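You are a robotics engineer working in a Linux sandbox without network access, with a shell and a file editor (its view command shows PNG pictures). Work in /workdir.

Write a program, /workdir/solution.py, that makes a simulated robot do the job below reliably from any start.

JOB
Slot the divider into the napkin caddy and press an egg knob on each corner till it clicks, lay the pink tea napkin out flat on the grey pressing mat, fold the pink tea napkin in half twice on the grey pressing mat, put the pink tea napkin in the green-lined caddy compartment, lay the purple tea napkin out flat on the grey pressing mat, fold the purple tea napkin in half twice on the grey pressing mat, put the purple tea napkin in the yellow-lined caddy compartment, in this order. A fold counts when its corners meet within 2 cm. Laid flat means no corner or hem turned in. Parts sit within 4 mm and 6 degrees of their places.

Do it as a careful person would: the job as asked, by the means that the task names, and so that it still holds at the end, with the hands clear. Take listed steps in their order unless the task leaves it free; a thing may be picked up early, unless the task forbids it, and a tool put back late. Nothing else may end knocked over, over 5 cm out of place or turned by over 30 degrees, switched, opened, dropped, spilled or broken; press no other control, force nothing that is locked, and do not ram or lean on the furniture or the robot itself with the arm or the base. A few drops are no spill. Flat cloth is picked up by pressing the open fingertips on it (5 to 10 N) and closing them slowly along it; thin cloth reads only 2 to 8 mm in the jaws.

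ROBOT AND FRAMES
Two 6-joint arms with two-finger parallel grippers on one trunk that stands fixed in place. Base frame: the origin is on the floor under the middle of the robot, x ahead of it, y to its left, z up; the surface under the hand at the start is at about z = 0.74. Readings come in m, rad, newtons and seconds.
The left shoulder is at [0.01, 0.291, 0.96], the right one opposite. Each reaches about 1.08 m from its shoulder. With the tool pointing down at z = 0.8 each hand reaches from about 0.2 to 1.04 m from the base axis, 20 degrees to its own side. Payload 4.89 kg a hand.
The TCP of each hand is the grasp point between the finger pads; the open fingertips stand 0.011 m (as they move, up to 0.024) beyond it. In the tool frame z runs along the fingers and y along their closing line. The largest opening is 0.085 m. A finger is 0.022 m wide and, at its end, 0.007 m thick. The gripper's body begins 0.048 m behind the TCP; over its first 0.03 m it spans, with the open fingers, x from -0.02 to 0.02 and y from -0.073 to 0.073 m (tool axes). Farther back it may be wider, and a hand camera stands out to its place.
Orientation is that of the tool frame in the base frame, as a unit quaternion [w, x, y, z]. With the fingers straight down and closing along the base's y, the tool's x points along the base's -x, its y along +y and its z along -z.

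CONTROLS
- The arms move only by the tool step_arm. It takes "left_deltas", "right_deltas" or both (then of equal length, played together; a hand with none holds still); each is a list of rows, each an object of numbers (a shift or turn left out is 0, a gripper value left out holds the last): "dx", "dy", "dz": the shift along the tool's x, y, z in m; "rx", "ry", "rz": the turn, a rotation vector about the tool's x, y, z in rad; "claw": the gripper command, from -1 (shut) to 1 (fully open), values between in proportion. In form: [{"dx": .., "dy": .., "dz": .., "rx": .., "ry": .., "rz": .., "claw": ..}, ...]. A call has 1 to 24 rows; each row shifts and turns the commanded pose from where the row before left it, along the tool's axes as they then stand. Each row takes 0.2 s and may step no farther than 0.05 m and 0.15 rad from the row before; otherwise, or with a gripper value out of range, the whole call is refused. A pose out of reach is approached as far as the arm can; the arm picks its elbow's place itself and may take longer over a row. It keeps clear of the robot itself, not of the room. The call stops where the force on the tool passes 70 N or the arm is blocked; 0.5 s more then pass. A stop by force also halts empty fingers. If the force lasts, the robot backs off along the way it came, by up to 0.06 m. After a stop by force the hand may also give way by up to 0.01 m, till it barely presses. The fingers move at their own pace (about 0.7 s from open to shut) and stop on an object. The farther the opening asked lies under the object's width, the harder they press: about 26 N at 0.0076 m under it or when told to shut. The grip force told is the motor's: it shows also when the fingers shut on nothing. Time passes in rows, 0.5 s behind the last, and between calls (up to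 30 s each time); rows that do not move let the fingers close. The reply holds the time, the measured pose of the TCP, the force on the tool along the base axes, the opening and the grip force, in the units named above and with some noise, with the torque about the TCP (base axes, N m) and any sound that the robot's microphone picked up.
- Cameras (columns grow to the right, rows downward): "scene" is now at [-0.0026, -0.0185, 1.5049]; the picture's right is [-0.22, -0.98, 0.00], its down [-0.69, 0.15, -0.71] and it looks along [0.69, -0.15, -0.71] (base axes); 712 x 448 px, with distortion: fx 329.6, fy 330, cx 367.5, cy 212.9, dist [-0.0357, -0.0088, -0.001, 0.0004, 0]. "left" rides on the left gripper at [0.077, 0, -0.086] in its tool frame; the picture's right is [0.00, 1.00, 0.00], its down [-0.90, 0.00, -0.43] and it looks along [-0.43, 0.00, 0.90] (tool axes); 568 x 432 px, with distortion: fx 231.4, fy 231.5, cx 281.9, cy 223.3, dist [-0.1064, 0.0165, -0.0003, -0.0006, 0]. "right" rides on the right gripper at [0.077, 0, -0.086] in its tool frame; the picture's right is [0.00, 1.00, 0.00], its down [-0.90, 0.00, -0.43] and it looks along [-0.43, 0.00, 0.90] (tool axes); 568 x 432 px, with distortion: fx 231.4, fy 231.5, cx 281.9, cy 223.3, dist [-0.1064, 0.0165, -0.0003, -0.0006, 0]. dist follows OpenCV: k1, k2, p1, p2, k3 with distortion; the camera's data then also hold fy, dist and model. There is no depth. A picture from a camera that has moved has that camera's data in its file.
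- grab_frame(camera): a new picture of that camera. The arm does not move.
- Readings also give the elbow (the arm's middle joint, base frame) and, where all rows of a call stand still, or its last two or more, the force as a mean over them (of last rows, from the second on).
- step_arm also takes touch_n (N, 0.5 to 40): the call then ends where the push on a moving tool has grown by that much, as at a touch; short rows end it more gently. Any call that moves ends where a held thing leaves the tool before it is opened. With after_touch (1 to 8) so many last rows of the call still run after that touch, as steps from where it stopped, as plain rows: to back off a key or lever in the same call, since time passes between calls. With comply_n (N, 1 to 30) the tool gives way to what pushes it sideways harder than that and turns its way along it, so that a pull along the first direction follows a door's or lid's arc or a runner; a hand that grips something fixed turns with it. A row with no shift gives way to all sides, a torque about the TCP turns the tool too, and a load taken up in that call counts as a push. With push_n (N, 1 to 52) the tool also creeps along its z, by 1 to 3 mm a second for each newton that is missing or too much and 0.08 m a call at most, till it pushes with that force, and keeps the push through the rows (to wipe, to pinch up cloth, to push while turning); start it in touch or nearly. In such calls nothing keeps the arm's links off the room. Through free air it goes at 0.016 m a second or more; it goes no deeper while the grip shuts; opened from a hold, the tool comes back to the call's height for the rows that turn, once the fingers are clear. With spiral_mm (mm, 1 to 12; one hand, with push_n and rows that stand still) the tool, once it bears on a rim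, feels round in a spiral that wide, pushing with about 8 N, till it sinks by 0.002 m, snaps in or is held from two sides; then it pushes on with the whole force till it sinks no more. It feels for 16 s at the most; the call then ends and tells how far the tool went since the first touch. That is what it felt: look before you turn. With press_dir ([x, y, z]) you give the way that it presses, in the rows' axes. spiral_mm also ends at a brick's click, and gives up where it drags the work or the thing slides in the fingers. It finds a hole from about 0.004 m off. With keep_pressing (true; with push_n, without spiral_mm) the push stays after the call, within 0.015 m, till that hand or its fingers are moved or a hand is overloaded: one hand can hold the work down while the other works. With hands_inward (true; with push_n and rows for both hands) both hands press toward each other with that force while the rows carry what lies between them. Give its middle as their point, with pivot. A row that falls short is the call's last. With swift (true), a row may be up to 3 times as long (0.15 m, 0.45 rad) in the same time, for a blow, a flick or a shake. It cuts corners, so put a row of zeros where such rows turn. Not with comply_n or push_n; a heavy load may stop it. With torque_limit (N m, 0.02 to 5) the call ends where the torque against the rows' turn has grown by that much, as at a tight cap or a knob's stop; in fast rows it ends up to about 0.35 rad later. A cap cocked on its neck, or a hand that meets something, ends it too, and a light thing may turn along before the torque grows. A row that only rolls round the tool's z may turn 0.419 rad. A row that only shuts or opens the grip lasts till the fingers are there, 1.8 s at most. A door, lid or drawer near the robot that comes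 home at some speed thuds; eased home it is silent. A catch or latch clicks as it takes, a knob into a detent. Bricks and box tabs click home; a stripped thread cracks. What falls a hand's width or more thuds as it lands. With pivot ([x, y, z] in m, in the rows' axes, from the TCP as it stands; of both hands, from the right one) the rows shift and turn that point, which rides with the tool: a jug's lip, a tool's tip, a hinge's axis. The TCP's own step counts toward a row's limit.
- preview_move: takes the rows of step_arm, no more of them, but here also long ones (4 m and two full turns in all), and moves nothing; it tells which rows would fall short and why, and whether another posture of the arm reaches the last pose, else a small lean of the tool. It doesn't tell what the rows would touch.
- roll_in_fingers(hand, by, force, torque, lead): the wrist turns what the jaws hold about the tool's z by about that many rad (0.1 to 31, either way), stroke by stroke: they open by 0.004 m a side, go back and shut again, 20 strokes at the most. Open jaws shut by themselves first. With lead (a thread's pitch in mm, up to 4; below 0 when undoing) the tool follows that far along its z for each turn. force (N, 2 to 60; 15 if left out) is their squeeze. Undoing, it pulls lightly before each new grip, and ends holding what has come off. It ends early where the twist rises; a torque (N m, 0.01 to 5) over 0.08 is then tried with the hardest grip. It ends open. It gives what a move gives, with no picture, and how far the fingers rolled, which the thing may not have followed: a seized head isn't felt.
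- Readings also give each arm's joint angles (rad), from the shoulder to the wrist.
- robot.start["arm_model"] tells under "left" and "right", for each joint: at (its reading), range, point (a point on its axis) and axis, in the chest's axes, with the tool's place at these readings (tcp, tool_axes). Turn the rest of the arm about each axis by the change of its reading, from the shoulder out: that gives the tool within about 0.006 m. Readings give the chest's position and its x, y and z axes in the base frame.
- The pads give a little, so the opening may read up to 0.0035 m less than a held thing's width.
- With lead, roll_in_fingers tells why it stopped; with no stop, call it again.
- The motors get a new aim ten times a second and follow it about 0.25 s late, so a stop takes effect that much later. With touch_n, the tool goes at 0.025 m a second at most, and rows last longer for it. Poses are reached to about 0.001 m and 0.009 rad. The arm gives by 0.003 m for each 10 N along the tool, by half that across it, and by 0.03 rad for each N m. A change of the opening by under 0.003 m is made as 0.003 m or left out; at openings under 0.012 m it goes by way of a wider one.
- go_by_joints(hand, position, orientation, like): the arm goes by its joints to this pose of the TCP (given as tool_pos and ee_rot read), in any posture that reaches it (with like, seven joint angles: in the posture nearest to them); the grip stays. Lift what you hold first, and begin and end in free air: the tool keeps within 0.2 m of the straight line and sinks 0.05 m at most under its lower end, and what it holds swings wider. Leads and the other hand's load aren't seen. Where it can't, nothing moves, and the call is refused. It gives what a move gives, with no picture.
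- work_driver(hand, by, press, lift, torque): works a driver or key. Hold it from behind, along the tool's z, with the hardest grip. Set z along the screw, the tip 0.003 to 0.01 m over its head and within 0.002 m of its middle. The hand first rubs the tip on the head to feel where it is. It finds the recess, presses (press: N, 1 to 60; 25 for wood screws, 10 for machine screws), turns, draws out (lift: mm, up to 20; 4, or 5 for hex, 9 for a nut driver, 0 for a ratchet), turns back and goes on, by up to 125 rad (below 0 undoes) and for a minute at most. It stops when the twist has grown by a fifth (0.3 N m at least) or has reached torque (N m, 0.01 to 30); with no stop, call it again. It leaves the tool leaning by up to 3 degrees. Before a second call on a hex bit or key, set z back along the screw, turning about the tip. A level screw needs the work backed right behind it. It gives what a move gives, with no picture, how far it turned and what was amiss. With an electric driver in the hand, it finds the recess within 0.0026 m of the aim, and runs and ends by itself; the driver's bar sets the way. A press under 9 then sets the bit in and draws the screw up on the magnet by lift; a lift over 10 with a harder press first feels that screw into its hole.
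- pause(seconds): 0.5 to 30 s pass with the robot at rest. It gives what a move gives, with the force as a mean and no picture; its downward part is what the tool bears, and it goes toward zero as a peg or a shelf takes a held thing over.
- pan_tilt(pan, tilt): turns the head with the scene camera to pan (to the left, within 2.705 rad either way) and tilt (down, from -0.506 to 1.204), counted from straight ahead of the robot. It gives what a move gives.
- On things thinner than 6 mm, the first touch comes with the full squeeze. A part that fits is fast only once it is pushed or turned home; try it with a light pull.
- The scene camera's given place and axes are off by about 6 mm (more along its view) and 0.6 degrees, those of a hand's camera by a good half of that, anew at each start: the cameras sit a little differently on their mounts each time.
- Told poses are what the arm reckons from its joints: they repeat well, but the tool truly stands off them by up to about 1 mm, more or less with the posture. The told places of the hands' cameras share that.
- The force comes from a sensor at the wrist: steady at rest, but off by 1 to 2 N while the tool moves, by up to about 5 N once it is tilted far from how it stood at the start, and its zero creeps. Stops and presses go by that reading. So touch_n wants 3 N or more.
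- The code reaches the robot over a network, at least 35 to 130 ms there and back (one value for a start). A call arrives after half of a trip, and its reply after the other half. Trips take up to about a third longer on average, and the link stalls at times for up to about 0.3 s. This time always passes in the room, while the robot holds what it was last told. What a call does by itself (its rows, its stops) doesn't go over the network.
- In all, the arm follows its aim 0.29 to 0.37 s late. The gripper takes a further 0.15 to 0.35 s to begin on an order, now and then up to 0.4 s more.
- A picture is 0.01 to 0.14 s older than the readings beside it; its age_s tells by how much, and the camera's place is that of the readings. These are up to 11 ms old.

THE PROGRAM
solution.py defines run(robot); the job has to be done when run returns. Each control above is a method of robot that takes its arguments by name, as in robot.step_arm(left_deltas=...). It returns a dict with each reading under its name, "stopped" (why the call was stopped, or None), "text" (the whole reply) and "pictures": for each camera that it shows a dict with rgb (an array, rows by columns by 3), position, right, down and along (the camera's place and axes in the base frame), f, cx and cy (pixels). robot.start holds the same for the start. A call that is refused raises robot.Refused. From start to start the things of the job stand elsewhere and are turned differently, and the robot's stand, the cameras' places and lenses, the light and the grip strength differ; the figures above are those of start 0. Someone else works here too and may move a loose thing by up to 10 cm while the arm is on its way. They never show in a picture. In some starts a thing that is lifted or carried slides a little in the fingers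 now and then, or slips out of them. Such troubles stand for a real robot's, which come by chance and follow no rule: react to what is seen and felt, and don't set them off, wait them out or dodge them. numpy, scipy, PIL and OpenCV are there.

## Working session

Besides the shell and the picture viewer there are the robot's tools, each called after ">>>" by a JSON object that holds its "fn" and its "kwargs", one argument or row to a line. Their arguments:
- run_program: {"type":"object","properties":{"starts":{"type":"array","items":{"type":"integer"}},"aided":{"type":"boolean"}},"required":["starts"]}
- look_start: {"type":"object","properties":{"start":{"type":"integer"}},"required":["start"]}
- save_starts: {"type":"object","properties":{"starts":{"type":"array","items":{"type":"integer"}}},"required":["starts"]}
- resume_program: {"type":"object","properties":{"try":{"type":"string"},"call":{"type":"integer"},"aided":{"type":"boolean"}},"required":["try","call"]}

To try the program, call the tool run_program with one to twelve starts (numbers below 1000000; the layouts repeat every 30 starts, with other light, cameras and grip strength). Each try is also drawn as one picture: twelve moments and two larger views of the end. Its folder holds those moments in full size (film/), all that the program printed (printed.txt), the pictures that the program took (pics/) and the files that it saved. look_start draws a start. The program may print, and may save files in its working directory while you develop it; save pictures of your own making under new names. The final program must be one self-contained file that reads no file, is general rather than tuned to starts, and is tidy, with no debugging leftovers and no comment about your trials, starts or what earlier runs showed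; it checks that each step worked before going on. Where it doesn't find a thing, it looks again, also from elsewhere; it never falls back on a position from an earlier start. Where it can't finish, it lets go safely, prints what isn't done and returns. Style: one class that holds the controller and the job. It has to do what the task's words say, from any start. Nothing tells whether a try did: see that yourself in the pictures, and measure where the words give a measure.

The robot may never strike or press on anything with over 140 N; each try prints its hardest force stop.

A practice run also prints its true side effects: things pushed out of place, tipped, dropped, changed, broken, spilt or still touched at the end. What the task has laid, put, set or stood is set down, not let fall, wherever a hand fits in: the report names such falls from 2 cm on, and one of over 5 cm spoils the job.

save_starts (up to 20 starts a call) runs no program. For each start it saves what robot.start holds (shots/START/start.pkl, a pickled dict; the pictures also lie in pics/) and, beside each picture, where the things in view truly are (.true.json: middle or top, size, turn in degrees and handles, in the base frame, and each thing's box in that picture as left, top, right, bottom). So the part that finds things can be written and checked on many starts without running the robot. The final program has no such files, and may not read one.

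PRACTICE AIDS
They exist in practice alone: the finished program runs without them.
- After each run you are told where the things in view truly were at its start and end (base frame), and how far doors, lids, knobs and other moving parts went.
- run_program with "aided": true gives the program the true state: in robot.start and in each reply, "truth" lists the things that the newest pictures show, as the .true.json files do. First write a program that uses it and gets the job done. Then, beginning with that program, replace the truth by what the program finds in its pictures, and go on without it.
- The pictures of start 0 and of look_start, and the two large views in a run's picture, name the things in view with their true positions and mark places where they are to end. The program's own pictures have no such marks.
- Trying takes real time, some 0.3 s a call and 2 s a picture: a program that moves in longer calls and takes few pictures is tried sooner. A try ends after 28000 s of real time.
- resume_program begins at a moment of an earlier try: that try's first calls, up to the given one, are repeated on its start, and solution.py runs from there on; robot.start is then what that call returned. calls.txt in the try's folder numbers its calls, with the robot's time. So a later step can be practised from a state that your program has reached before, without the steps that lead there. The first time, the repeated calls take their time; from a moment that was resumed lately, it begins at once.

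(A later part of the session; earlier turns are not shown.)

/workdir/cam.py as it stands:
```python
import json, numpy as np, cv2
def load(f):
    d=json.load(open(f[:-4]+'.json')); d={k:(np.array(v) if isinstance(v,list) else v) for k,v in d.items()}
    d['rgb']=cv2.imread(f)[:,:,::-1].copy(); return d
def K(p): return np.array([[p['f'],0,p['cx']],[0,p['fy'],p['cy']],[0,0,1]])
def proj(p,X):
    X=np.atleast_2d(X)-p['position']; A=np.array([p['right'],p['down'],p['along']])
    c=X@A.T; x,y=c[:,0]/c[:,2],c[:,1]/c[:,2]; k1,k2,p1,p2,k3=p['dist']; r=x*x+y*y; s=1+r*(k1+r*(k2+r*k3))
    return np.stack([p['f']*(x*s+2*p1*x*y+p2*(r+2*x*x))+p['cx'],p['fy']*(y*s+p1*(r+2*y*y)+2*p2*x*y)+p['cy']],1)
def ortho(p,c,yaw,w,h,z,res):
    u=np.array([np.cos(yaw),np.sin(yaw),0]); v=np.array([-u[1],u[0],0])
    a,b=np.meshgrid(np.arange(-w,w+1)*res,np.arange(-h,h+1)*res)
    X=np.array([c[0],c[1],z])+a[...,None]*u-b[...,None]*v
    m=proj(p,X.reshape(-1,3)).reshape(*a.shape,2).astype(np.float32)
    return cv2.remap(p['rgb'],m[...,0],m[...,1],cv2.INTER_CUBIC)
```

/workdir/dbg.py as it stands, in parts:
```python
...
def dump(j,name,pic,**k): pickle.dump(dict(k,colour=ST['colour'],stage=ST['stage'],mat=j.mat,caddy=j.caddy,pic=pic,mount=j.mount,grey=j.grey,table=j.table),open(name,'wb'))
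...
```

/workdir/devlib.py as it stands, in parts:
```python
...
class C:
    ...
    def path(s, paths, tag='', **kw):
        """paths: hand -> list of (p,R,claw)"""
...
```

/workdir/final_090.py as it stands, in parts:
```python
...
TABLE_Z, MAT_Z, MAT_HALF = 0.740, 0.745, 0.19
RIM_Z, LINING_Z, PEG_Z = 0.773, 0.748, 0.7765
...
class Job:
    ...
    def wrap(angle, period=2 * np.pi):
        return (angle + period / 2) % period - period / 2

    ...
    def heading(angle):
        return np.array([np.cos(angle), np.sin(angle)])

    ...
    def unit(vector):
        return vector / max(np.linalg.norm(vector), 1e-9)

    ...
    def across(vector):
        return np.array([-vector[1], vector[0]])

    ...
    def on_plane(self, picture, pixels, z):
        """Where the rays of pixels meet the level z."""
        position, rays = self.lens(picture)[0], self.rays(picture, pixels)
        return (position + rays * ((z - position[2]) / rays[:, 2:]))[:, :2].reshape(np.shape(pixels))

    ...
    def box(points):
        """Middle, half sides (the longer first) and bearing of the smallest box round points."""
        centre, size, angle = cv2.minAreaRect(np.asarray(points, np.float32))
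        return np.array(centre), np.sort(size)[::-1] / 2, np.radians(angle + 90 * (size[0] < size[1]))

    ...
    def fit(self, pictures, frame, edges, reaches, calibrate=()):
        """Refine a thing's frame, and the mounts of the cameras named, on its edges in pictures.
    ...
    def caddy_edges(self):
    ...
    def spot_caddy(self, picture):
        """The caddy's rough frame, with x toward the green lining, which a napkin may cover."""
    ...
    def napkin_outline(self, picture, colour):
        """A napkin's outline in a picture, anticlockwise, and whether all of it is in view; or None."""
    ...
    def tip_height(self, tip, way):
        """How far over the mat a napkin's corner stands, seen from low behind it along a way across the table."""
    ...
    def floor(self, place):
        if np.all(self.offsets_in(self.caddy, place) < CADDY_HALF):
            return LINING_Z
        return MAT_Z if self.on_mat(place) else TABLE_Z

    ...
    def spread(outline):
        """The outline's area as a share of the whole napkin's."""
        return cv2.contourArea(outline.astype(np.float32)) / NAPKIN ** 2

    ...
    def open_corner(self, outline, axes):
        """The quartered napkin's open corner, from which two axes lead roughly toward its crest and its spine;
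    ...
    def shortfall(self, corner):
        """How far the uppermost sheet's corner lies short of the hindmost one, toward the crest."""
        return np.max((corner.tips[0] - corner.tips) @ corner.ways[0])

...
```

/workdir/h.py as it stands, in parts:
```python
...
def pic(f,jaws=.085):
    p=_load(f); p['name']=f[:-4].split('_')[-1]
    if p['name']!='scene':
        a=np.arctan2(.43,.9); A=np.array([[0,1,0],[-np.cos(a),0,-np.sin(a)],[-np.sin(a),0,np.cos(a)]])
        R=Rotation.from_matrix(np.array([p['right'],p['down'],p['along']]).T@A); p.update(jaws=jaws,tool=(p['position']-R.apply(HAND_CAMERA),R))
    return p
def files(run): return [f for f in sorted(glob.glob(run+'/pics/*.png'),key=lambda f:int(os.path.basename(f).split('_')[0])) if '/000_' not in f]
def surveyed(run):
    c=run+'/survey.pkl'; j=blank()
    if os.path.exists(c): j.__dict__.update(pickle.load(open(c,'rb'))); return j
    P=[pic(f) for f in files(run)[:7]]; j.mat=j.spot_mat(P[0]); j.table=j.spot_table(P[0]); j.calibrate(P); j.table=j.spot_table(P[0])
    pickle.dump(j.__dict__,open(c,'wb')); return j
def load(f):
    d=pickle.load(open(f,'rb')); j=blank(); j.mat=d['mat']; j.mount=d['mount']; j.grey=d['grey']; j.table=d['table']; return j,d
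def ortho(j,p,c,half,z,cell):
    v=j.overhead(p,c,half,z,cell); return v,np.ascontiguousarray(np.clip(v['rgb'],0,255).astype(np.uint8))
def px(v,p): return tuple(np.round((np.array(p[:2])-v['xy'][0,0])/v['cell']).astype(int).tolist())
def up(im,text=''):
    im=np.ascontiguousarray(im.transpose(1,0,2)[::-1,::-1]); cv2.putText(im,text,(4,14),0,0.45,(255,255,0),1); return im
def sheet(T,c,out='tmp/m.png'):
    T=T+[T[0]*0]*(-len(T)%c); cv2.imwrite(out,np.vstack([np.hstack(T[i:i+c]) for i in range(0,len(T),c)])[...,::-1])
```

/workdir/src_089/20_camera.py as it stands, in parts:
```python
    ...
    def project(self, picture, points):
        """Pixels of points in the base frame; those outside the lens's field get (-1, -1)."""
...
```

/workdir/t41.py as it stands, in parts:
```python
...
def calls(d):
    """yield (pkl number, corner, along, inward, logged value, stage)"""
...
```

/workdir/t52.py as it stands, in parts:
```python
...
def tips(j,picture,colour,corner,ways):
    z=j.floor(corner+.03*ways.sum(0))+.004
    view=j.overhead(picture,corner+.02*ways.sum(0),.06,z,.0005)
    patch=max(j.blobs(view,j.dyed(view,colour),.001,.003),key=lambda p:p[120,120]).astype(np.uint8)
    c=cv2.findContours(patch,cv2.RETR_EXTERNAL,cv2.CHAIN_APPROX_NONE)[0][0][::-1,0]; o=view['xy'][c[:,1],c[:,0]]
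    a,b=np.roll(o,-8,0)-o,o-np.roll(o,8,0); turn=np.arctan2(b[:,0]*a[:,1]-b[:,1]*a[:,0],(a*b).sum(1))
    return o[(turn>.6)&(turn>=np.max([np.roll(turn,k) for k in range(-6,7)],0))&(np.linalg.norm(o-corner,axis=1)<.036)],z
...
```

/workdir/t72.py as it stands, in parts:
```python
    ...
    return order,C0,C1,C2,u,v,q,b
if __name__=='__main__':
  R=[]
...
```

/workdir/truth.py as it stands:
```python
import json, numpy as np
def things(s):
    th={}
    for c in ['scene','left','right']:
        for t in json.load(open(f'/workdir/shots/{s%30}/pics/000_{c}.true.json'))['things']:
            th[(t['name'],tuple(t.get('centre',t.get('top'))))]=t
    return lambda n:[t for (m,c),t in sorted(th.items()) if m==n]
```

View /workdir/runs/090_start203/film.png

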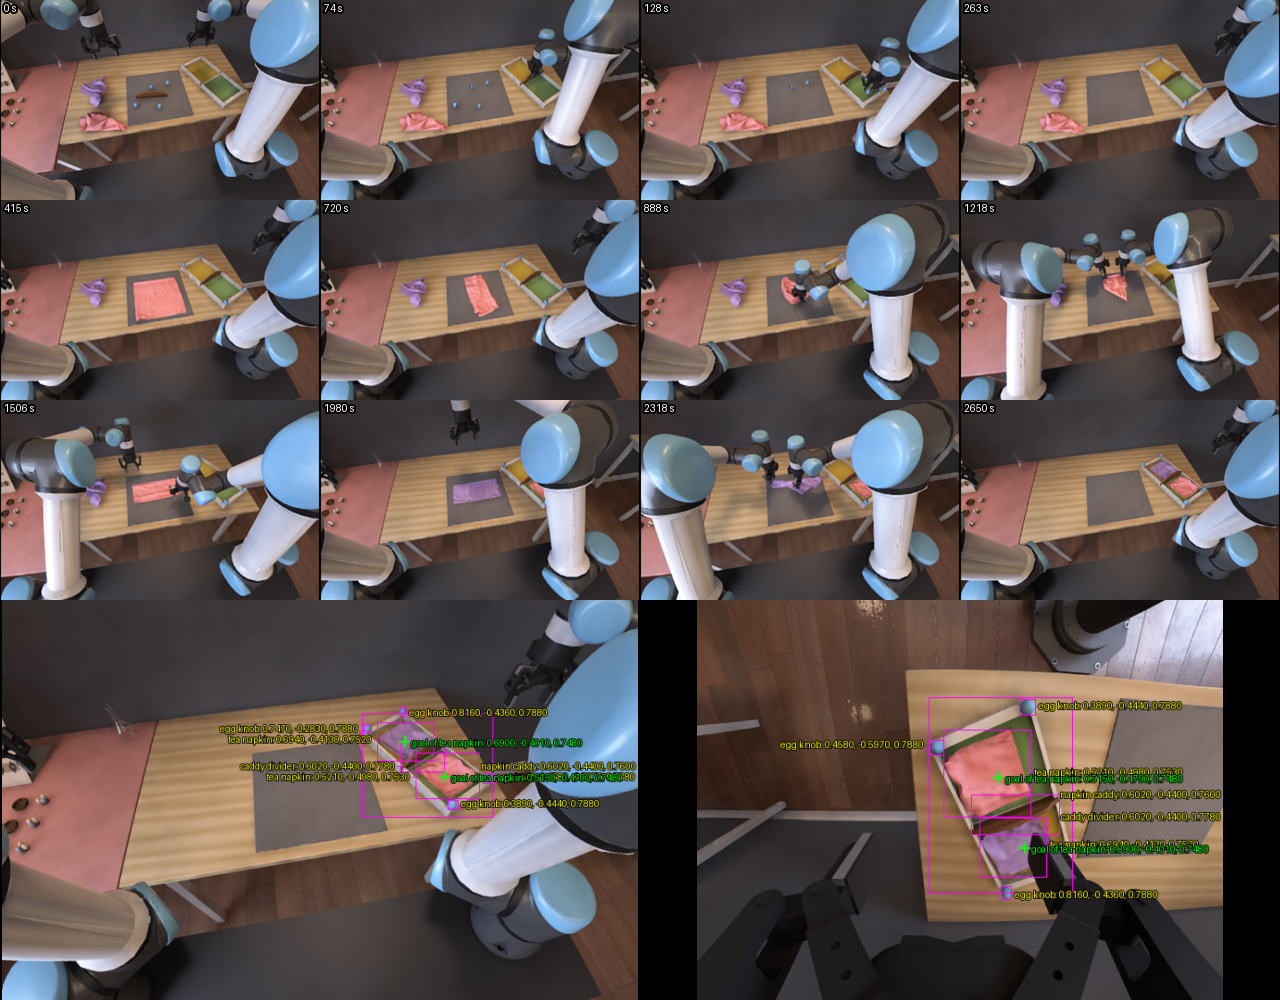

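```bash
cd /workdir
cat > t81.py <<'EOF'
# replay the checks on the pictures of an unaided run
from h import *
def replay(run):
    j=surveyed(run); j.park=lambda *a:0; j.travel=lambda *a:0; out=[]; o=None; last=None; rec=[]
    T={int(l.split()[0]):float(l.split()[1]) for l in open(run+'/calls.txt') if l.split()[0].isdigit()}
    colour='pink'; stowed=False
    for f in files(run)[7:]:
        if 'scene' in f: continue
        z=json.load(open(f[:-4]+'.json'))['position'][2]-MAT_Z; n=int(os.path.basename(f).split('_')[0])
        if abs(z-.30)<.004:
            p=pic(f); r=j.spot_caddy(p)
            if r is not None:
                fr,m=j.fit([p],r,j.caddy_edges(),(0.025,0.01,0.005))
                if m>130: j.caddy=fr
        elif z>.41 and j.caddy is not None:
            p=pic(f); c=j.on_plane(p,np.array([[p['cx'],p['cy']-72.]]),MAT_Z)[0]
            F=[(np.linalg.norm(j.box(x[0])[0]-c),k,x[0]) for k in ('pink','purple') for x in [j.napkin_outline(p,k)] if x]
            if not F: continue
            _,colour,o=min(F,key=lambda t:t[0]); s=j.spread(o)
            out.append(('\n   PURPLE ' if colour=='purple' and not stowed else '')+('%.0f'%(100*s))+('c' if j.floor(o.mean(0))==LINING_Z else '')); stowed|=colour=='purple'
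        elif abs(z-.165)<.002 and o is not None and j.spread(o)<.35:
            p=pic(f); j.peek=lambda *a:[p]; caddy=j.floor(o.mean(0))==LINING_Z
            u=j.heading(j.wrap(j.caddy[2],np.pi)-np.pi/2) if caddy else np.array([1.,0])
            c=j.on_plane(p,np.array([[p['cx'],p['cy']-72.]]),MAT_Z)[0]; v=j.across(u)*np.sign((o.mean(0)-c)@j.across(u))
            last=k=j.open_corner(o,np.array([u,v]))
            if k is None: out.append('[none]'); continue
            mm=lambda x:int(round(1000*x))
            out.append('[%d n%d b%.1f s%d short%d top%d,%d]'%(n,mm(np.min((o-k.place)@j.unit(k.ways.sum(0)))),2000*j.box(o)[1].max(),mm(np.linalg.norm(k.tips[:,None]-k.tips,axis=2).max()),mm(j.shortfall(k)),*[mm(x) for x in (k.tips[0]-k.place)@k.ways.T]))
            rec.append(dict(file=f,colour=colour,caddy=j.caddy.copy(),outline=o,corner=tuple(k),stowed=caddy))
        elif abs(z-.1)<.004 and last:
            p=pic(f); j.shoot=lambda h:p; h=j.tip_height(last.tips[0],-last.ways[1]); out.append('curl%.0f'%(1000*h)); rec[-1].update(curl=h,low=f)
        elif abs(z-.15)<.0015 and out and out[-1]!='m': out.append('m')
    pickle.dump(rec,open(run+'/rec.pkl','wb')); return ' '.join(out)
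if __name__=='__main__':
    for r in sys.argv[1:]: print(r[-3:],replay(r),flush=True)
EOF
time (python3 t81.py runs/090_start20[0-5] > tmp/a.txt & python3 t81.py runs/090_start20[6-9] runs/090_start21? > tmp/b.txt; wait); cat tmp/a.txt tmp/b.txt
```

```text
200 19 24 52 93 98 99 97 97 98 97 97 97 100 100 52 m 51 m 26 [450 n3 b161.0 s27 short5 top2,10] curl7 26 22 30 45 50 84 97 97 51 51 m 26 [615 n7 b158.4 s11 short8 top10,6] curl10 26 25c [643 n6 b153.3 s13 short13 top16,4] 25c [652 n6 b154.4 s12 short8 top11,3] 
   PURPLE 19 42 87 96 98 97 97 98 98 98 98 53 m 52 m 32 32 26 33 55 97 100 49 m 49 m 26 [1000 n5 b160.6 s9 short6 top8,11] curl8 25 24c [1027 n1 b149.4 s8 short0 top-3,8]
201 19 33 54 99 101 101 100 100 51 m 51 m 27 [331 n2 b165.0 s10 short10 top12,0] curl13 27 21 30 40 35 39 37 61 85 99 98 98 98 100 101 52 m 52 m 26 [583 n3 b161.2 s2 short0 top2,4] curl8 26 25c [609 n3 b156.5 s7 short0 top-3,3] 
   PURPLE 31 31 61 71 100 100 51 48 m 26 [749 n27 b169.9 s40 short23 top33,17] curl6 26 46 45 48 27 52 49 49 65 99 100 52 m 50 m 27 [928 n12 b166.3 s11 short3 top19,10] curl10 27 23 31 42 51 95 99 100 51 m 51 m 27 [1076 n18 b176.0 s37 short24 top29,13] curl10 27 36 36 38 38 37 72 99 100 47 49 m 25 [1238 n7 b160.5 s11 short6 top11,16] curl11 25 24c [1265 n3 b154.3 s22 short21 top22,7] 24c [1274 n6 b150.7 s8 short7 top13,4]
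202 18 36 84 98 99 51 50 m 28 [301 n19 b168.6 s2 short0 top6,25] curl8 28 25 33 41 49 101 48 m 48 m 26 [457 n11 b166.1 s21 short12 top18,8] curl7 26 31 36 36 37 43 42 39 53 88 96 99 50 51 m 27 [690 n4 b159.0 s9 short3 top7,10] curl12 27 25c [718 n1 b153.5 s8 short0 top-1,9] 
   PURPLE 24 34 45 58 95 98 99 50 51 m 26 [851 n3 b157.1 s1 short0 top3,2] curl9 26 25c [879 n3 b155.3 s14 short14 top12,1] 25c [888 n3 b153.2 s18 short8 top7,3] 25c 31 34 32 32 31 32 26 70 97 98 98 98 97 95 95 96 96 98 50 m 50 m 27 [1214 n3 b159.7 s7 short6 top7,7] curl16 26 26c [1241 n1 b162.6 s18 short18 top16,-1] 26c [1250 n3 b159.8 s10 short6 top7,-5] 26c 29 52 51 56 51 96 98 98 98 98 99 45 47 m 24 [1484 n4 b155.8 s12 short5 top8,15] curl8 25 23c [1511 n2 b149.9 s15 short0 top-5,14]
203 24 24 36 57 75 99 53 51 m 28 [293 n16 b170.0 s35 short0 top6,35] curl6 28 44 46 35 49 52 57 52 43 39 39 77 100 99 54 m 51 m 26 [536 n9 b159.7 s20 short3 top5,16] curl9 26 32 40 36 88 102 50 m 50 m 26 [683 n2 b157.0 s8 short1 top3,11] curl10 26 24c [711 n1 b150.7 s8 short0 top-1,10] 
   PURPLE 30 46 96 97 97 97 99 100 51 50 m 27 [888 n1 b163.6 s12 short5 top8,9] curl10 26 50 50 40 41 41 32 64 90 90 100 101 52 51 m 26 [1085 n3 b155.6 s3 short1 top2,7] curl12 26 24c [1111 n0 b149.9 s7 short2 top0,-7]
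204 18 35 62 62 100 100 49 m 49 m 27 [326 n4 b162.8 s7 short7 top10,2] curl7 27 22 31 31 61 63 62 100 101 101 51 m 50 m 27 [497 n6 b162.7 s12 short9 top12,2] curl12 26 24c [525 n2 b152.6 s13 short0 top-4,10] 
   PURPLE 28 32 71 98 99 100 51 51 m 27 [642 n1 b161.4 s9 short9 top9,-1] curl8 26 25c [669 n1 b155.6 s13 short13 top12,0] 25c [678 n2 b155.8 s4 short4 top3,0]
205 19 55 93 98 99 54 m 52 m 27 [291 n4 b160.0 s5 short4 top7,0] curl9 27 27c 27c 25 60 100 101 53 m 52 m 27 [424 n3 b158.8 s3 short1 top1,7] curl16 27 25c [452 n1 b153.3 s2 short2 top0,2] 
   PURPLE 22 36 63 73 101 101 101 51 52 m 27 [578 n7 b162.0 s9 short5 top9,0] curl12 27 25c [606 n6 b160.2 s16 short11 top13,-6] 25c [615 n5 b156.3 s10 short6 top7,-4]
206 18 31 31 46 86 101 101 102 52 51 m 27 [306 n5 b157.0 s6 short0 top3,9] curl10 27 26c [337 n1 b156.7 s8 short8 top9,1] 
   PURPLE 18 36 36 48 55 100 101 52 51 m 27 [456 n3 b159.3 s9 short0 top3,8] curl10 26 25c [487 n2 b156.9 s13 short13 top13,3] 25c [496 n2 b153.1 s5 short4 top4,3]
207 18 35 36 49 64 100 101 52 m 52 m 26 [359 n2 b156.9 s7 short0 top-1,9] curl11 26 25c [390 n3 b153.6 s11 short11 top10,4] 
   PURPLE 23 39 42 47 98 99 100 52 51 m 28 [509 n4 b161.0 s11 short0 top5,11] curl12 27 25c [538 n2 b154.0 s10 short8 top11,5]
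208 17 40 55 96 98 99 99 99 98 98 98 101 102 52 51 m 27 [437 n15 b162.0 s30 short9 top13,17] curl13 27 25 50 54 77 77 101 54 m 52 m 27 [590 n14 b158.8 s41 short0 top1,23] curl6 27 43 64 49 73 72 101 51 52 m 28 [723 n16 b167.2 s31 short5 top9,24] curl6 28 45 45 40 53 49 57 57 84 100 101 52 52 m 27 [915 n1 b162.6 s9 short9 top10,4] curl15 27 26c [943 n1 b160.5 s12 short12 top9,3] 26c [952 n2 b157.9 s8 short8 top6,3] 
   PURPLE 27 33 64 65 101 52 m 51 m 26 [1064 n0 b158.7 s9 short1 top0,6] curl12 26 24c [1089 n-4 b151.9 s26 short26 top8,2] 24c 21 37 62 85 100 101 51 51 m 26 [1222 n0 b159.0 s8 short3 top3,4] curl10 26 24c [1247 n0 b155.8 s16 short16 top8,-3] 24c 20 29 27 28 27 28 26 30 40 59 98 99 50 m 50 m 25 [1446 n6 b156.8 s11 short0 top1,12] curl15 25 24c [1474 n3 b151.9 s6 short2 top-3,4]
209 16 37 38 72 99 52 51 m 27 [299 n4 b158.0 s2 short0 top4,3] curl11 27 26c [330 n1 b156.1 s9 short9 top11,-3] 
   PURPLE 23 45 45 84 95 97 52 50 m 26 [493 n1 b156.3 s6 short0 top1,7] curl12 26 42 42 29 28 52 99 100 52 51 m 26 [629 n3 b157.0 s9 short8 top12,5] curl12 26 25c [659 n6 b154.2 s14 short14 top13,7] 25c [668 n9 b154.4 s10 short8 top10,6]
210 16 38 75 101 100 101 50 51 m 27 [262 n3 b160.1 s4 short0 top3,6] curl7 27 26c [289 n4 b156.5 s4 short0 top-2,5] 
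   PURPLE 28 38 40 53 94 99 99 51 51 m 26 [424 n3 b158.1 s7 short2 top3,7] curl14 26 24c [452 n2 b151.5 s6 short3 top1,6]
211 18 33 44 57 99 99 52 m 52 m 27 [323 n4 b157.5 s4 short3 top4,4] curl7 27 26c [352 n7 b163.6 s17 short16 top18,3] 26c [361 n7 b159.1 s14 short6 top9,3] 26c 25 26 34 35 52 60 55 95 96 96 97 98 51 m 51 m 26 [626 n4 b157.0 s19 short0 top3,21] curl20 26 44 44 35 59 101 101 53 52 m 27 [756 n2 b159.0 s6 short5 top8,3] curl8 27 26c [784 n3 b156.6 s15 short15 top16,2] 26c [793 n4 b155.8 s8 short6 top8,0] 
   PURPLE 21 31 54 69 100 100 52 m 51 m 27 [906 n4 b160.0 s6 short6 top7,6] curl8 26 25c [933 n3 b160.6 s13 short12 top13,-1] 25c [942 n3 b157.3 s9 short6 top8,0]
real	4m32.639s
user	6m3.298s
sys	0m57.226s
```

```bash
cd /workdir; cat > t82.py <<'EOF'
from h import *
import io,contextlib
with contextlib.redirect_stdout(io.StringIO()): from t80 import E
def finals():
    for s in E:
        rec=pickle.load(open('runs/090_start%d/rec.pkl'%s,'rb')); j=surveyed('runs/090_start%d'%s)
        for k,col in enumerate(('pink','purple')):
            R=[r for r in rec if r['colour']==col]; r=R[-1]; j.caddy=r['caddy']; r['curl']=[x for x in R if 'curl' in x][-1]['curl']
            yield s,col,j,r,np.array(E[s][k])
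if __name__=='__main__':
  T=[]
  for s,col,j,r,C in finals():
    F=np.linalg.norm(C[:,None]-C,axis=2).max(); place,ways,tips=r['corner']
    C=C[np.argsort(C[:,2])]; mm=lambda x:np.round(1000*x).astype(int).tolist()
    print(s,col,'F',mm(F),'u',mm((C[:,:2]-tips[0])@ways[0]),'v',mm((C[:,:2]-tips[0])@ways[1]),'z',mm(C[:,2]-LINING_Z),'tips',mm((tips[1:]-tips[0])@ways.T),'corner',mm((place-tips[0])@ways.T),'curl',mm(r['curl']))
    if F<.0175: continue
    p=pic(r['file']); v,im=ortho(j,p,place+.012*ways.sum(0),0.045,LINING_Z+.003,0.00025)
    for c in C:
        q=j.on_plane(p,j.project(p,c)[None],LINING_Z+.003)[0]; cv2.circle(im,px(v,q),4,(0,255,255),1)
    for t in tips: cv2.drawMarker(im,px(v,t),(0,0,0),0,8)
    T.append(up(im,'%d %s F%.0f'%(s,col,1000*F)))
  sheet(T,4)
EOF
python3 t82.py
```

```text
200 pink F 12 u [1, -9, 1, 2] v [6, 3, -2, 5] z [3, 6, 7, 12] tips [[-8, 3], [2, -3]] corner [-11, -3] curl 10
200 purple F 12 u [7, 2, 1, 2] v [-5, -1, -8, 2] z [1, 3, 6, 8] tips [[3, -8]] corner [3, -8] curl 8
201 pink F 17 u [15, 2, 2, 5] v [7, 9, 2, -3] z [0, 3, 8, 9] tips [[2, 3], [6, -3]] corner [3, -3] curl 8
201 purple F 24 u [-8, -3, 2, 11] v [-3, 17, 0, 4] z [1, 5, 8, 15] tips [[-7, -1]] corner [-13, -4] curl 11
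202 pink F 12 u [6, 1, 1, 1] v [-9, -8, 1, -9] z [4, 5, 9, 12] tips [[2, -8]] corner [1, -9] curl 12
202 purple F 17 u [2, 4, 3, 1] v [-7, -6, -16, 1] z [1, 1, 5, 6] tips [[6, -14]] corner [5, -14] curl 8
203 pink F 13 u [5, 0, 2, 1] v [-10, -8, -8, 1] z [4, 6, 7, 8] tips [[2, -8]] corner [1, -10] curl 10
203 purple F 22 u [-2, -4, -2, 7] v [18, 10, 7, 13] z [1, 1, 9, 19] tips [[-2, 6]] corner [0, 7] curl 12
204 pink F 17 u [10, 3, 2, 2] v [-7, -8, -5, 2] z [1, 4, 4, 13] tips [[1, 3], [1, 2], [5, -9]] corner [4, -10] curl 12
204 purple F 13 u [-7, 5, -6, 2] v [7, 2, 1, 2] z [1, 1, 3, 10] tips [[-4, 1]] corner [-3, 0] curl 8
205 pink F 18 u [9, 2, 3, 0] v [13, 0, 3, 2] z [6, 14, 16, 16] tips [[-2, -1]] corner [0, -2] curl 16
205 purple F 20 u [5, -8, -6, 3] v [13, 12, 8, 5] z [0, 1, 6, 16] tips [[-6, 8], [3, 2]] corner [-7, 4] curl 12
206 pink F 15 u [-3, 4, -4, -7] v [7, 4, 9, -1] z [1, 12, 13, 13] tips [[-8, -2]] corner [-9, -1] curl 10
206 purple F 12 u [2, -5, -5, 2] v [3, 3, -3, 2] z [1, 3, 4, 12] tips [[-4, -3]] corner [-4, -3] curl 10
207 pink F 12 u [-7, 3, -9, -7] v [0, 1, -1, -3] z [2, 9, 11, 11] tips [[-11, -2]] corner [-10, -4] curl 11
207 purple F 18 u [-10, -9, -10, 4] v [5, -6, 1, 3] z [1, 1, 1, 10] tips [[-8, -6]] corner [-11, -5] curl 12
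208 pink F 21 u [13, -4, -4, 12] v [-1, 5, 0, 1] z [1, 4, 6, 17] tips [[-8, 1]] corner [-6, -3] curl 15
208 purple F 12 u [4, 5, 2, 7] v [1, -5, -2, -1] z [1, 8, 9, 12] tips [[-2, 0], [1, -4], [2, -4]] corner [3, -4] curl 15
209 pink F 17 u [3, -9, 2, -8] v [6, 3, 4, 9] z [1, 5, 12, 13] tips [[-9, 3]] corner [-11, 3] curl 11
209 purple F 19 u [-8, 5, 9, 3] v [4, 4, 2, 2] z [1, 1, 10, 13] tips [[-8, 5]] corner [-10, -6] curl 12
210 pink F 9 u [5, 2, 1, 2] v [4, -2, 1, 4] z [1, 4, 4, 9] tips [[3, -1]] corner [2, -5] curl 7
210 purple F 14 u [2, 3, 4, 0] v [-6, -2, 2, -5] z [1, 11, 12, 13] tips [[-3, -5]] corner [-1, -6] curl 14
211 pink F 8 u [1, -6, 1, 1] v [1, 3, 1, 3] z [1, 2, 5, 6] tips [[-6, 4], [1, 1], [2, 1]] corner [-8, 0] curl 8
211 purple F 16 u [8, -8, -5, 1] v [5, 2, 5, 2] z [2, 3, 5, 8] tips [[-6, 3], [2, 1], [2, 0]] corner [-8, 0] curl 8
```

View /workdir/tmp/m.png

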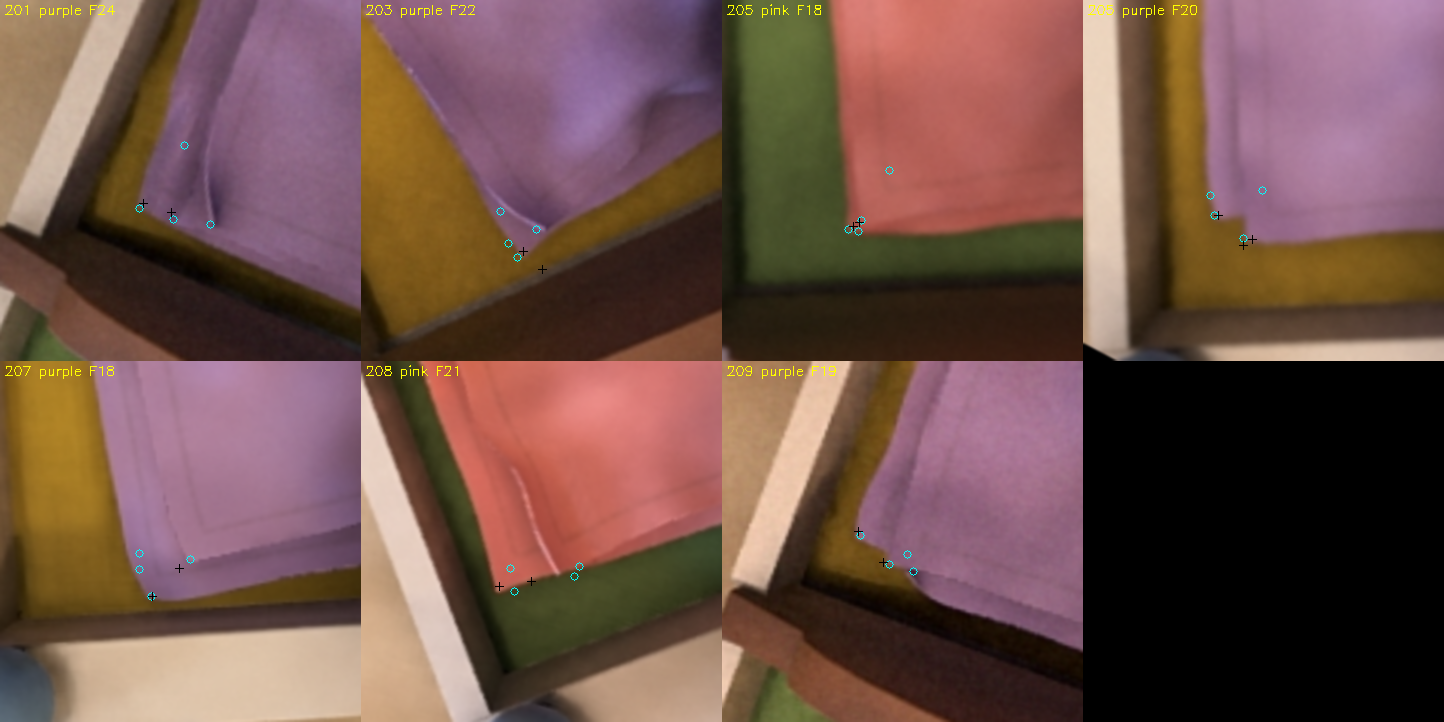

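```bash
cd /workdir && cmp solution.py final_090.py && wc -l src/*.py && grep -n "def " src/50_cloth.py src/70_fold.py
```

```text
  100 src/00_head.py
  200 src/10_motion.py
  213 src/20_camera.py
  122 src/30_survey.py
  309 src/40_assembly.py
  369 src/50_cloth.py
  170 src/60_flatten.py
  260 src/70_fold.py
    4 src/99_run.py
 1747 total
src/50_cloth.py:4:    def dyed(view, colour=None, sure=False):
src/50_cloth.py:12:    def napkin_patch(self, view, colour):
src/50_cloth.py:18:    def napkin_outline(self, picture, colour):
src/50_cloth.py:33:    def traced(view, patch):
src/50_cloth.py:38:    def see_napkin(self, colour, near):
src/50_cloth.py:40:        def guesses():
src/50_cloth.py:58:    def vertices(self, outline):
src/50_cloth.py:71:    def inner_angle(self, outline, index):
src/50_cloth.py:77:    def brim(self, outline, point, normal):
src/50_cloth.py:84:    def best_path(gain):
src/50_cloth.py:96:    def hem_lines(self, picture, origin, along, inward, length):
src/50_cloth.py:125:    def corner_gaps(self, picture, corner, ways):
src/50_cloth.py:131:    def corner_tips(self, picture, corner, ways, length):
src/50_cloth.py:149:    def tip_height(self, tip, way):
src/50_cloth.py:162:    def peek(self, places, height, yaw):
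src/50_cloth.py:170:    def tipped(self, place, z, yaw, lean=0.0, roll=0.0):
src/50_cloth.py:176:    def reaching(self, hand, place, z, yaw, lean=0.0, roll=0.0):
src/50_cloth.py:185:    def fingertips(self, pose):
src/50_cloth.py:188:    def floor(self, place):
src/50_cloth.py:193:    def has_room(self, place):
src/50_cloth.py:199:    def near_edge(self):
src/50_cloth.py:202:    def holding(self, hand):
src/50_cloth.py:205:    def stroke_poses(self, grips, stroke, width, rise=0.0):
src/50_cloth.py:218:    def can_take(self, poses):
src/50_cloth.py:221:    def can_stroke(self, grips, stroke):
src/50_cloth.py:226:    def lone_grip(self, point, normal, stroke):
src/50_cloth.py:238:    def pair_grips(self, points, normal, stroke, track=None, choices=LEANS):
src/50_cloth.py:255:    def reach_poses(self, poses, jaws=None, **options):
src/50_cloth.py:258:    def bear_down(self, grips, stroke):
src/50_cloth.py:266:    def rise(self, hands, height):
src/50_cloth.py:272:    def work_jaws(self, grips, stroke):
src/50_cloth.py:286:    def plough(self, grips, stroke, widths):
src/50_cloth.py:295:    def take(self, grips, stroke):
src/50_cloth.py:303:    def nudge(self, grips, shifts):
src/50_cloth.py:312:    def hold(self, grips, stroke):
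src/50_cloth.py:318:    def held_poses(self, hold, x, y, rise, turn, *tilt):
src/50_cloth.py:327:    def can_carry(self, hold, track):
src/50_cloth.py:332:    def carry(self, hold, track, step=0.045):
src/50_cloth.py:343:    def drag_track(self, middle, turn, length, x, y, tilt=0.0):
src/50_cloth.py:352:    def drag(self, grips, stroke, track):
src/50_cloth.py:364:    def release(self, hands, width=0.015):
src/70_fold.py:3:    def corners_of(self, outline):
src/70_fold.py:9:    def is_folded(self, outline, times):
src/70_fold.py:14:    def fold(self, ends, stroke, choices):
src/70_fold.py:27:    def fold_first(self, outline):
src/70_fold.py:38:    def square_up(self, outline):
src/70_fold.py:61:    def middle_ledge(self, hem, ahead):
src/70_fold.py:77:    def fold_second(self, outline):
src/70_fold.py:90:    def open_corner(self, outline, axes):
src/70_fold.py:105:    def corners_meet(self, outline, corner, curl, slack):
src/70_fold.py:113:    def shortfall(self, corner):
src/70_fold.py:119:    def compartment(self, colour):
src/70_fold.py:124:    def towing_track(self, start, way, end, inward):
src/70_fold.py:139:    def lead_top(self, corner):
src/70_fold.py:144:    def stow(self, colour, outline, axes):
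src/70_fold.py:167:    def draw_top(self, colour, corner):
src/70_fold.py:185:    def fold_twice(self, colour, outline, slack):
src/70_fold.py:203:    def put_away(self, colour, corner, curl, slack):
src/70_fold.py:216:    def settle(self, colour, axes, curl, slack):
src/70_fold.py:226:    def do_napkin(self, colour):
src/70_fold.py:236:    def set_down(self):
src/70_fold.py:246:    def run(self):
```

```bash
cd /workdir && cat t82.py && cat t80.py
```

```text
from h import *
import io,contextlib
with contextlib.redirect_stdout(io.StringIO()): from t80 import E
def finals():
    for s in E:
        rec=pickle.load(open('runs/090_start%d/rec.pkl'%s,'rb')); j=surveyed('runs/090_start%d'%s)
        for k,col in enumerate(('pink','purple')):
            R=[r for r in rec if r['colour']==col]; r=R[-1]; j.caddy=r['caddy']; r['curl']=[x for x in R if 'curl' in x][-1]['curl']
            yield s,col,j,r,np.array(E[s][k])
if __name__=='__main__':
  T=[]
  for s,col,j,r,C in finals():
    F=np.linalg.norm(C[:,None]-C,axis=2).max(); place,ways,tips=r['corner']
    C=C[np.argsort(C[:,2])]; mm=lambda x:np.round(1000*x).astype(int).tolist()
    print(s,col,'F',mm(F),'u',mm((C[:,:2]-tips[0])@ways[0]),'v',mm((C[:,:2]-tips[0])@ways[1]),'z',mm(C[:,2]-LINING_Z),'tips',mm((tips[1:]-tips[0])@ways.T),'corner',mm((place-tips[0])@ways.T),'curl',mm(r['curl']))
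    if F<.0175: continue
    p=pic(r['file']); v,im=ortho(j,p,place+.012*ways.sum(0),0.045,LINING_Z+.003,0.00025)
    for c in C:
        q=j.on_plane(p,j.project(p,c)[None],LINING_Z+.003)[0]; cv2.circle(im,px(v,q),4,(0,255,255),1)
    for t in tips: cv2.drawMarker(im,px(v,t),(0,0,0),0,8)
    T.append(up(im,'%d %s F%.0f'%(s,col,1000*F)))
  sheet(T,4)
import numpy as np
E={200:([[0.477,-0.459,0.751],[0.469,-0.46,0.755],[0.474,-0.45,0.754],[0.476,-0.46,0.76]],[[0.665,-0.457,0.749],[0.672,-0.451,0.756],[0.662,-0.452,0.754],[0.669,-0.452,0.751]]),
201:([[0.518,-0.383,0.751],[0.511,-0.395,0.748],[0.512,-0.381,0.756],[0.506,-0.382,0.757]],[[0.684,-0.451,0.763],[0.684,-0.441,0.756],[0.686,-0.431,0.749],[0.702,-0.443,0.753]]),
202:([[0.723,-0.437,0.752],[0.731,-0.43,0.757],[0.722,-0.432,0.76],[0.723,-0.432,0.753]],[[0.544,-0.489,0.753],[0.559,-0.482,0.754],[0.553,-0.487,0.749],[0.552,-0.485,0.749]]),
203:([[0.43,-0.467,0.752],[0.439,-0.459,0.756],[0.43,-0.463,0.755],[0.43,-0.461,0.754]],[[0.605,-0.397,0.767],[0.595,-0.392,0.757],[0.596,-0.389,0.749],[0.604,-0.387,0.749]]),
204:([[0.782,-0.507,0.749],[0.78,-0.5,0.752],[0.783,-0.499,0.752],[0.79,-0.498,0.761]],[[0.595,-0.501,0.751],[0.597,-0.508,0.758],[0.597,-0.511,0.749],[0.601,-0.499,0.749]]),
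205:([[0.668,-0.5,0.762],[0.681,-0.506,0.754],[0.671,-0.501,0.764],[0.669,-0.498,0.764]],[[0.481,-0.496,0.764],[0.484,-0.487,0.754],[0.488,-0.485,0.749],[0.489,-0.498,0.748]]),
206:([[0.459,-0.377,0.749],[0.461,-0.376,0.761],[0.451,-0.374,0.761],[0.457,-0.384,0.76]],[[0.657,-0.367,0.749],[0.657,-0.359,0.751],[0.651,-0.359,0.752],[0.656,-0.366,0.76]]),
207:([[0.781,-0.241,0.759],[0.784,-0.252,0.757],[0.782,-0.243,0.75],[0.779,-0.243,0.759]],[[0.583,-0.253,0.749],[0.583,-0.267,0.758],[0.572,-0.256,0.749],[0.579,-0.253,0.749]]),
208:([[0.668,-0.456,0.754],[0.674,-0.471,0.765],[0.673,-0.472,0.749],[0.673,-0.455,0.752]],[[0.851,-0.427,0.76],[0.848,-0.423,0.757],[0.847,-0.427,0.756],[0.852,-0.423,0.749]]),
209:([[0.588,-0.279,0.76],[0.59,-0.281,0.749],[0.592,-0.268,0.753],[0.597,-0.272,0.761]],[[0.766,-0.321,0.749],[0.758,-0.336,0.758],[0.76,-0.331,0.761],[0.761,-0.333,0.749]]),
210:([[0.947,-0.573,0.752],[0.942,-0.578,0.749],[0.941,-0.575,0.757],[0.944,-0.573,0.752]],[[0.768,-0.646,0.761],[0.766,-0.65,0.759],[0.77,-0.648,0.749],[0.763,-0.652,0.76]]),
211:([[0.754,-0.326,0.75],[0.754,-0.333,0.754],[0.752,-0.333,0.749],[0.752,-0.333,0.753]],[[0.553,-0.382,0.756],[0.555,-0.375,0.753],[0.551,-0.373,0.751],[0.558,-0.387,0.75]])}
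for s,N in E.items():
    o=[]
    for C in N:
        C=1000*np.array(C); o.append('3D %.1f xy %.1f rad %.1f'%(np.linalg.norm(C[:,None]-C,axis=2).max(),np.linalg.norm(C[:,None,:2]-C[:,:2],axis=2).max(),np.linalg.norm(C-C.mean(0),axis=1).max()))
    print(s,' | '.join(o))
```

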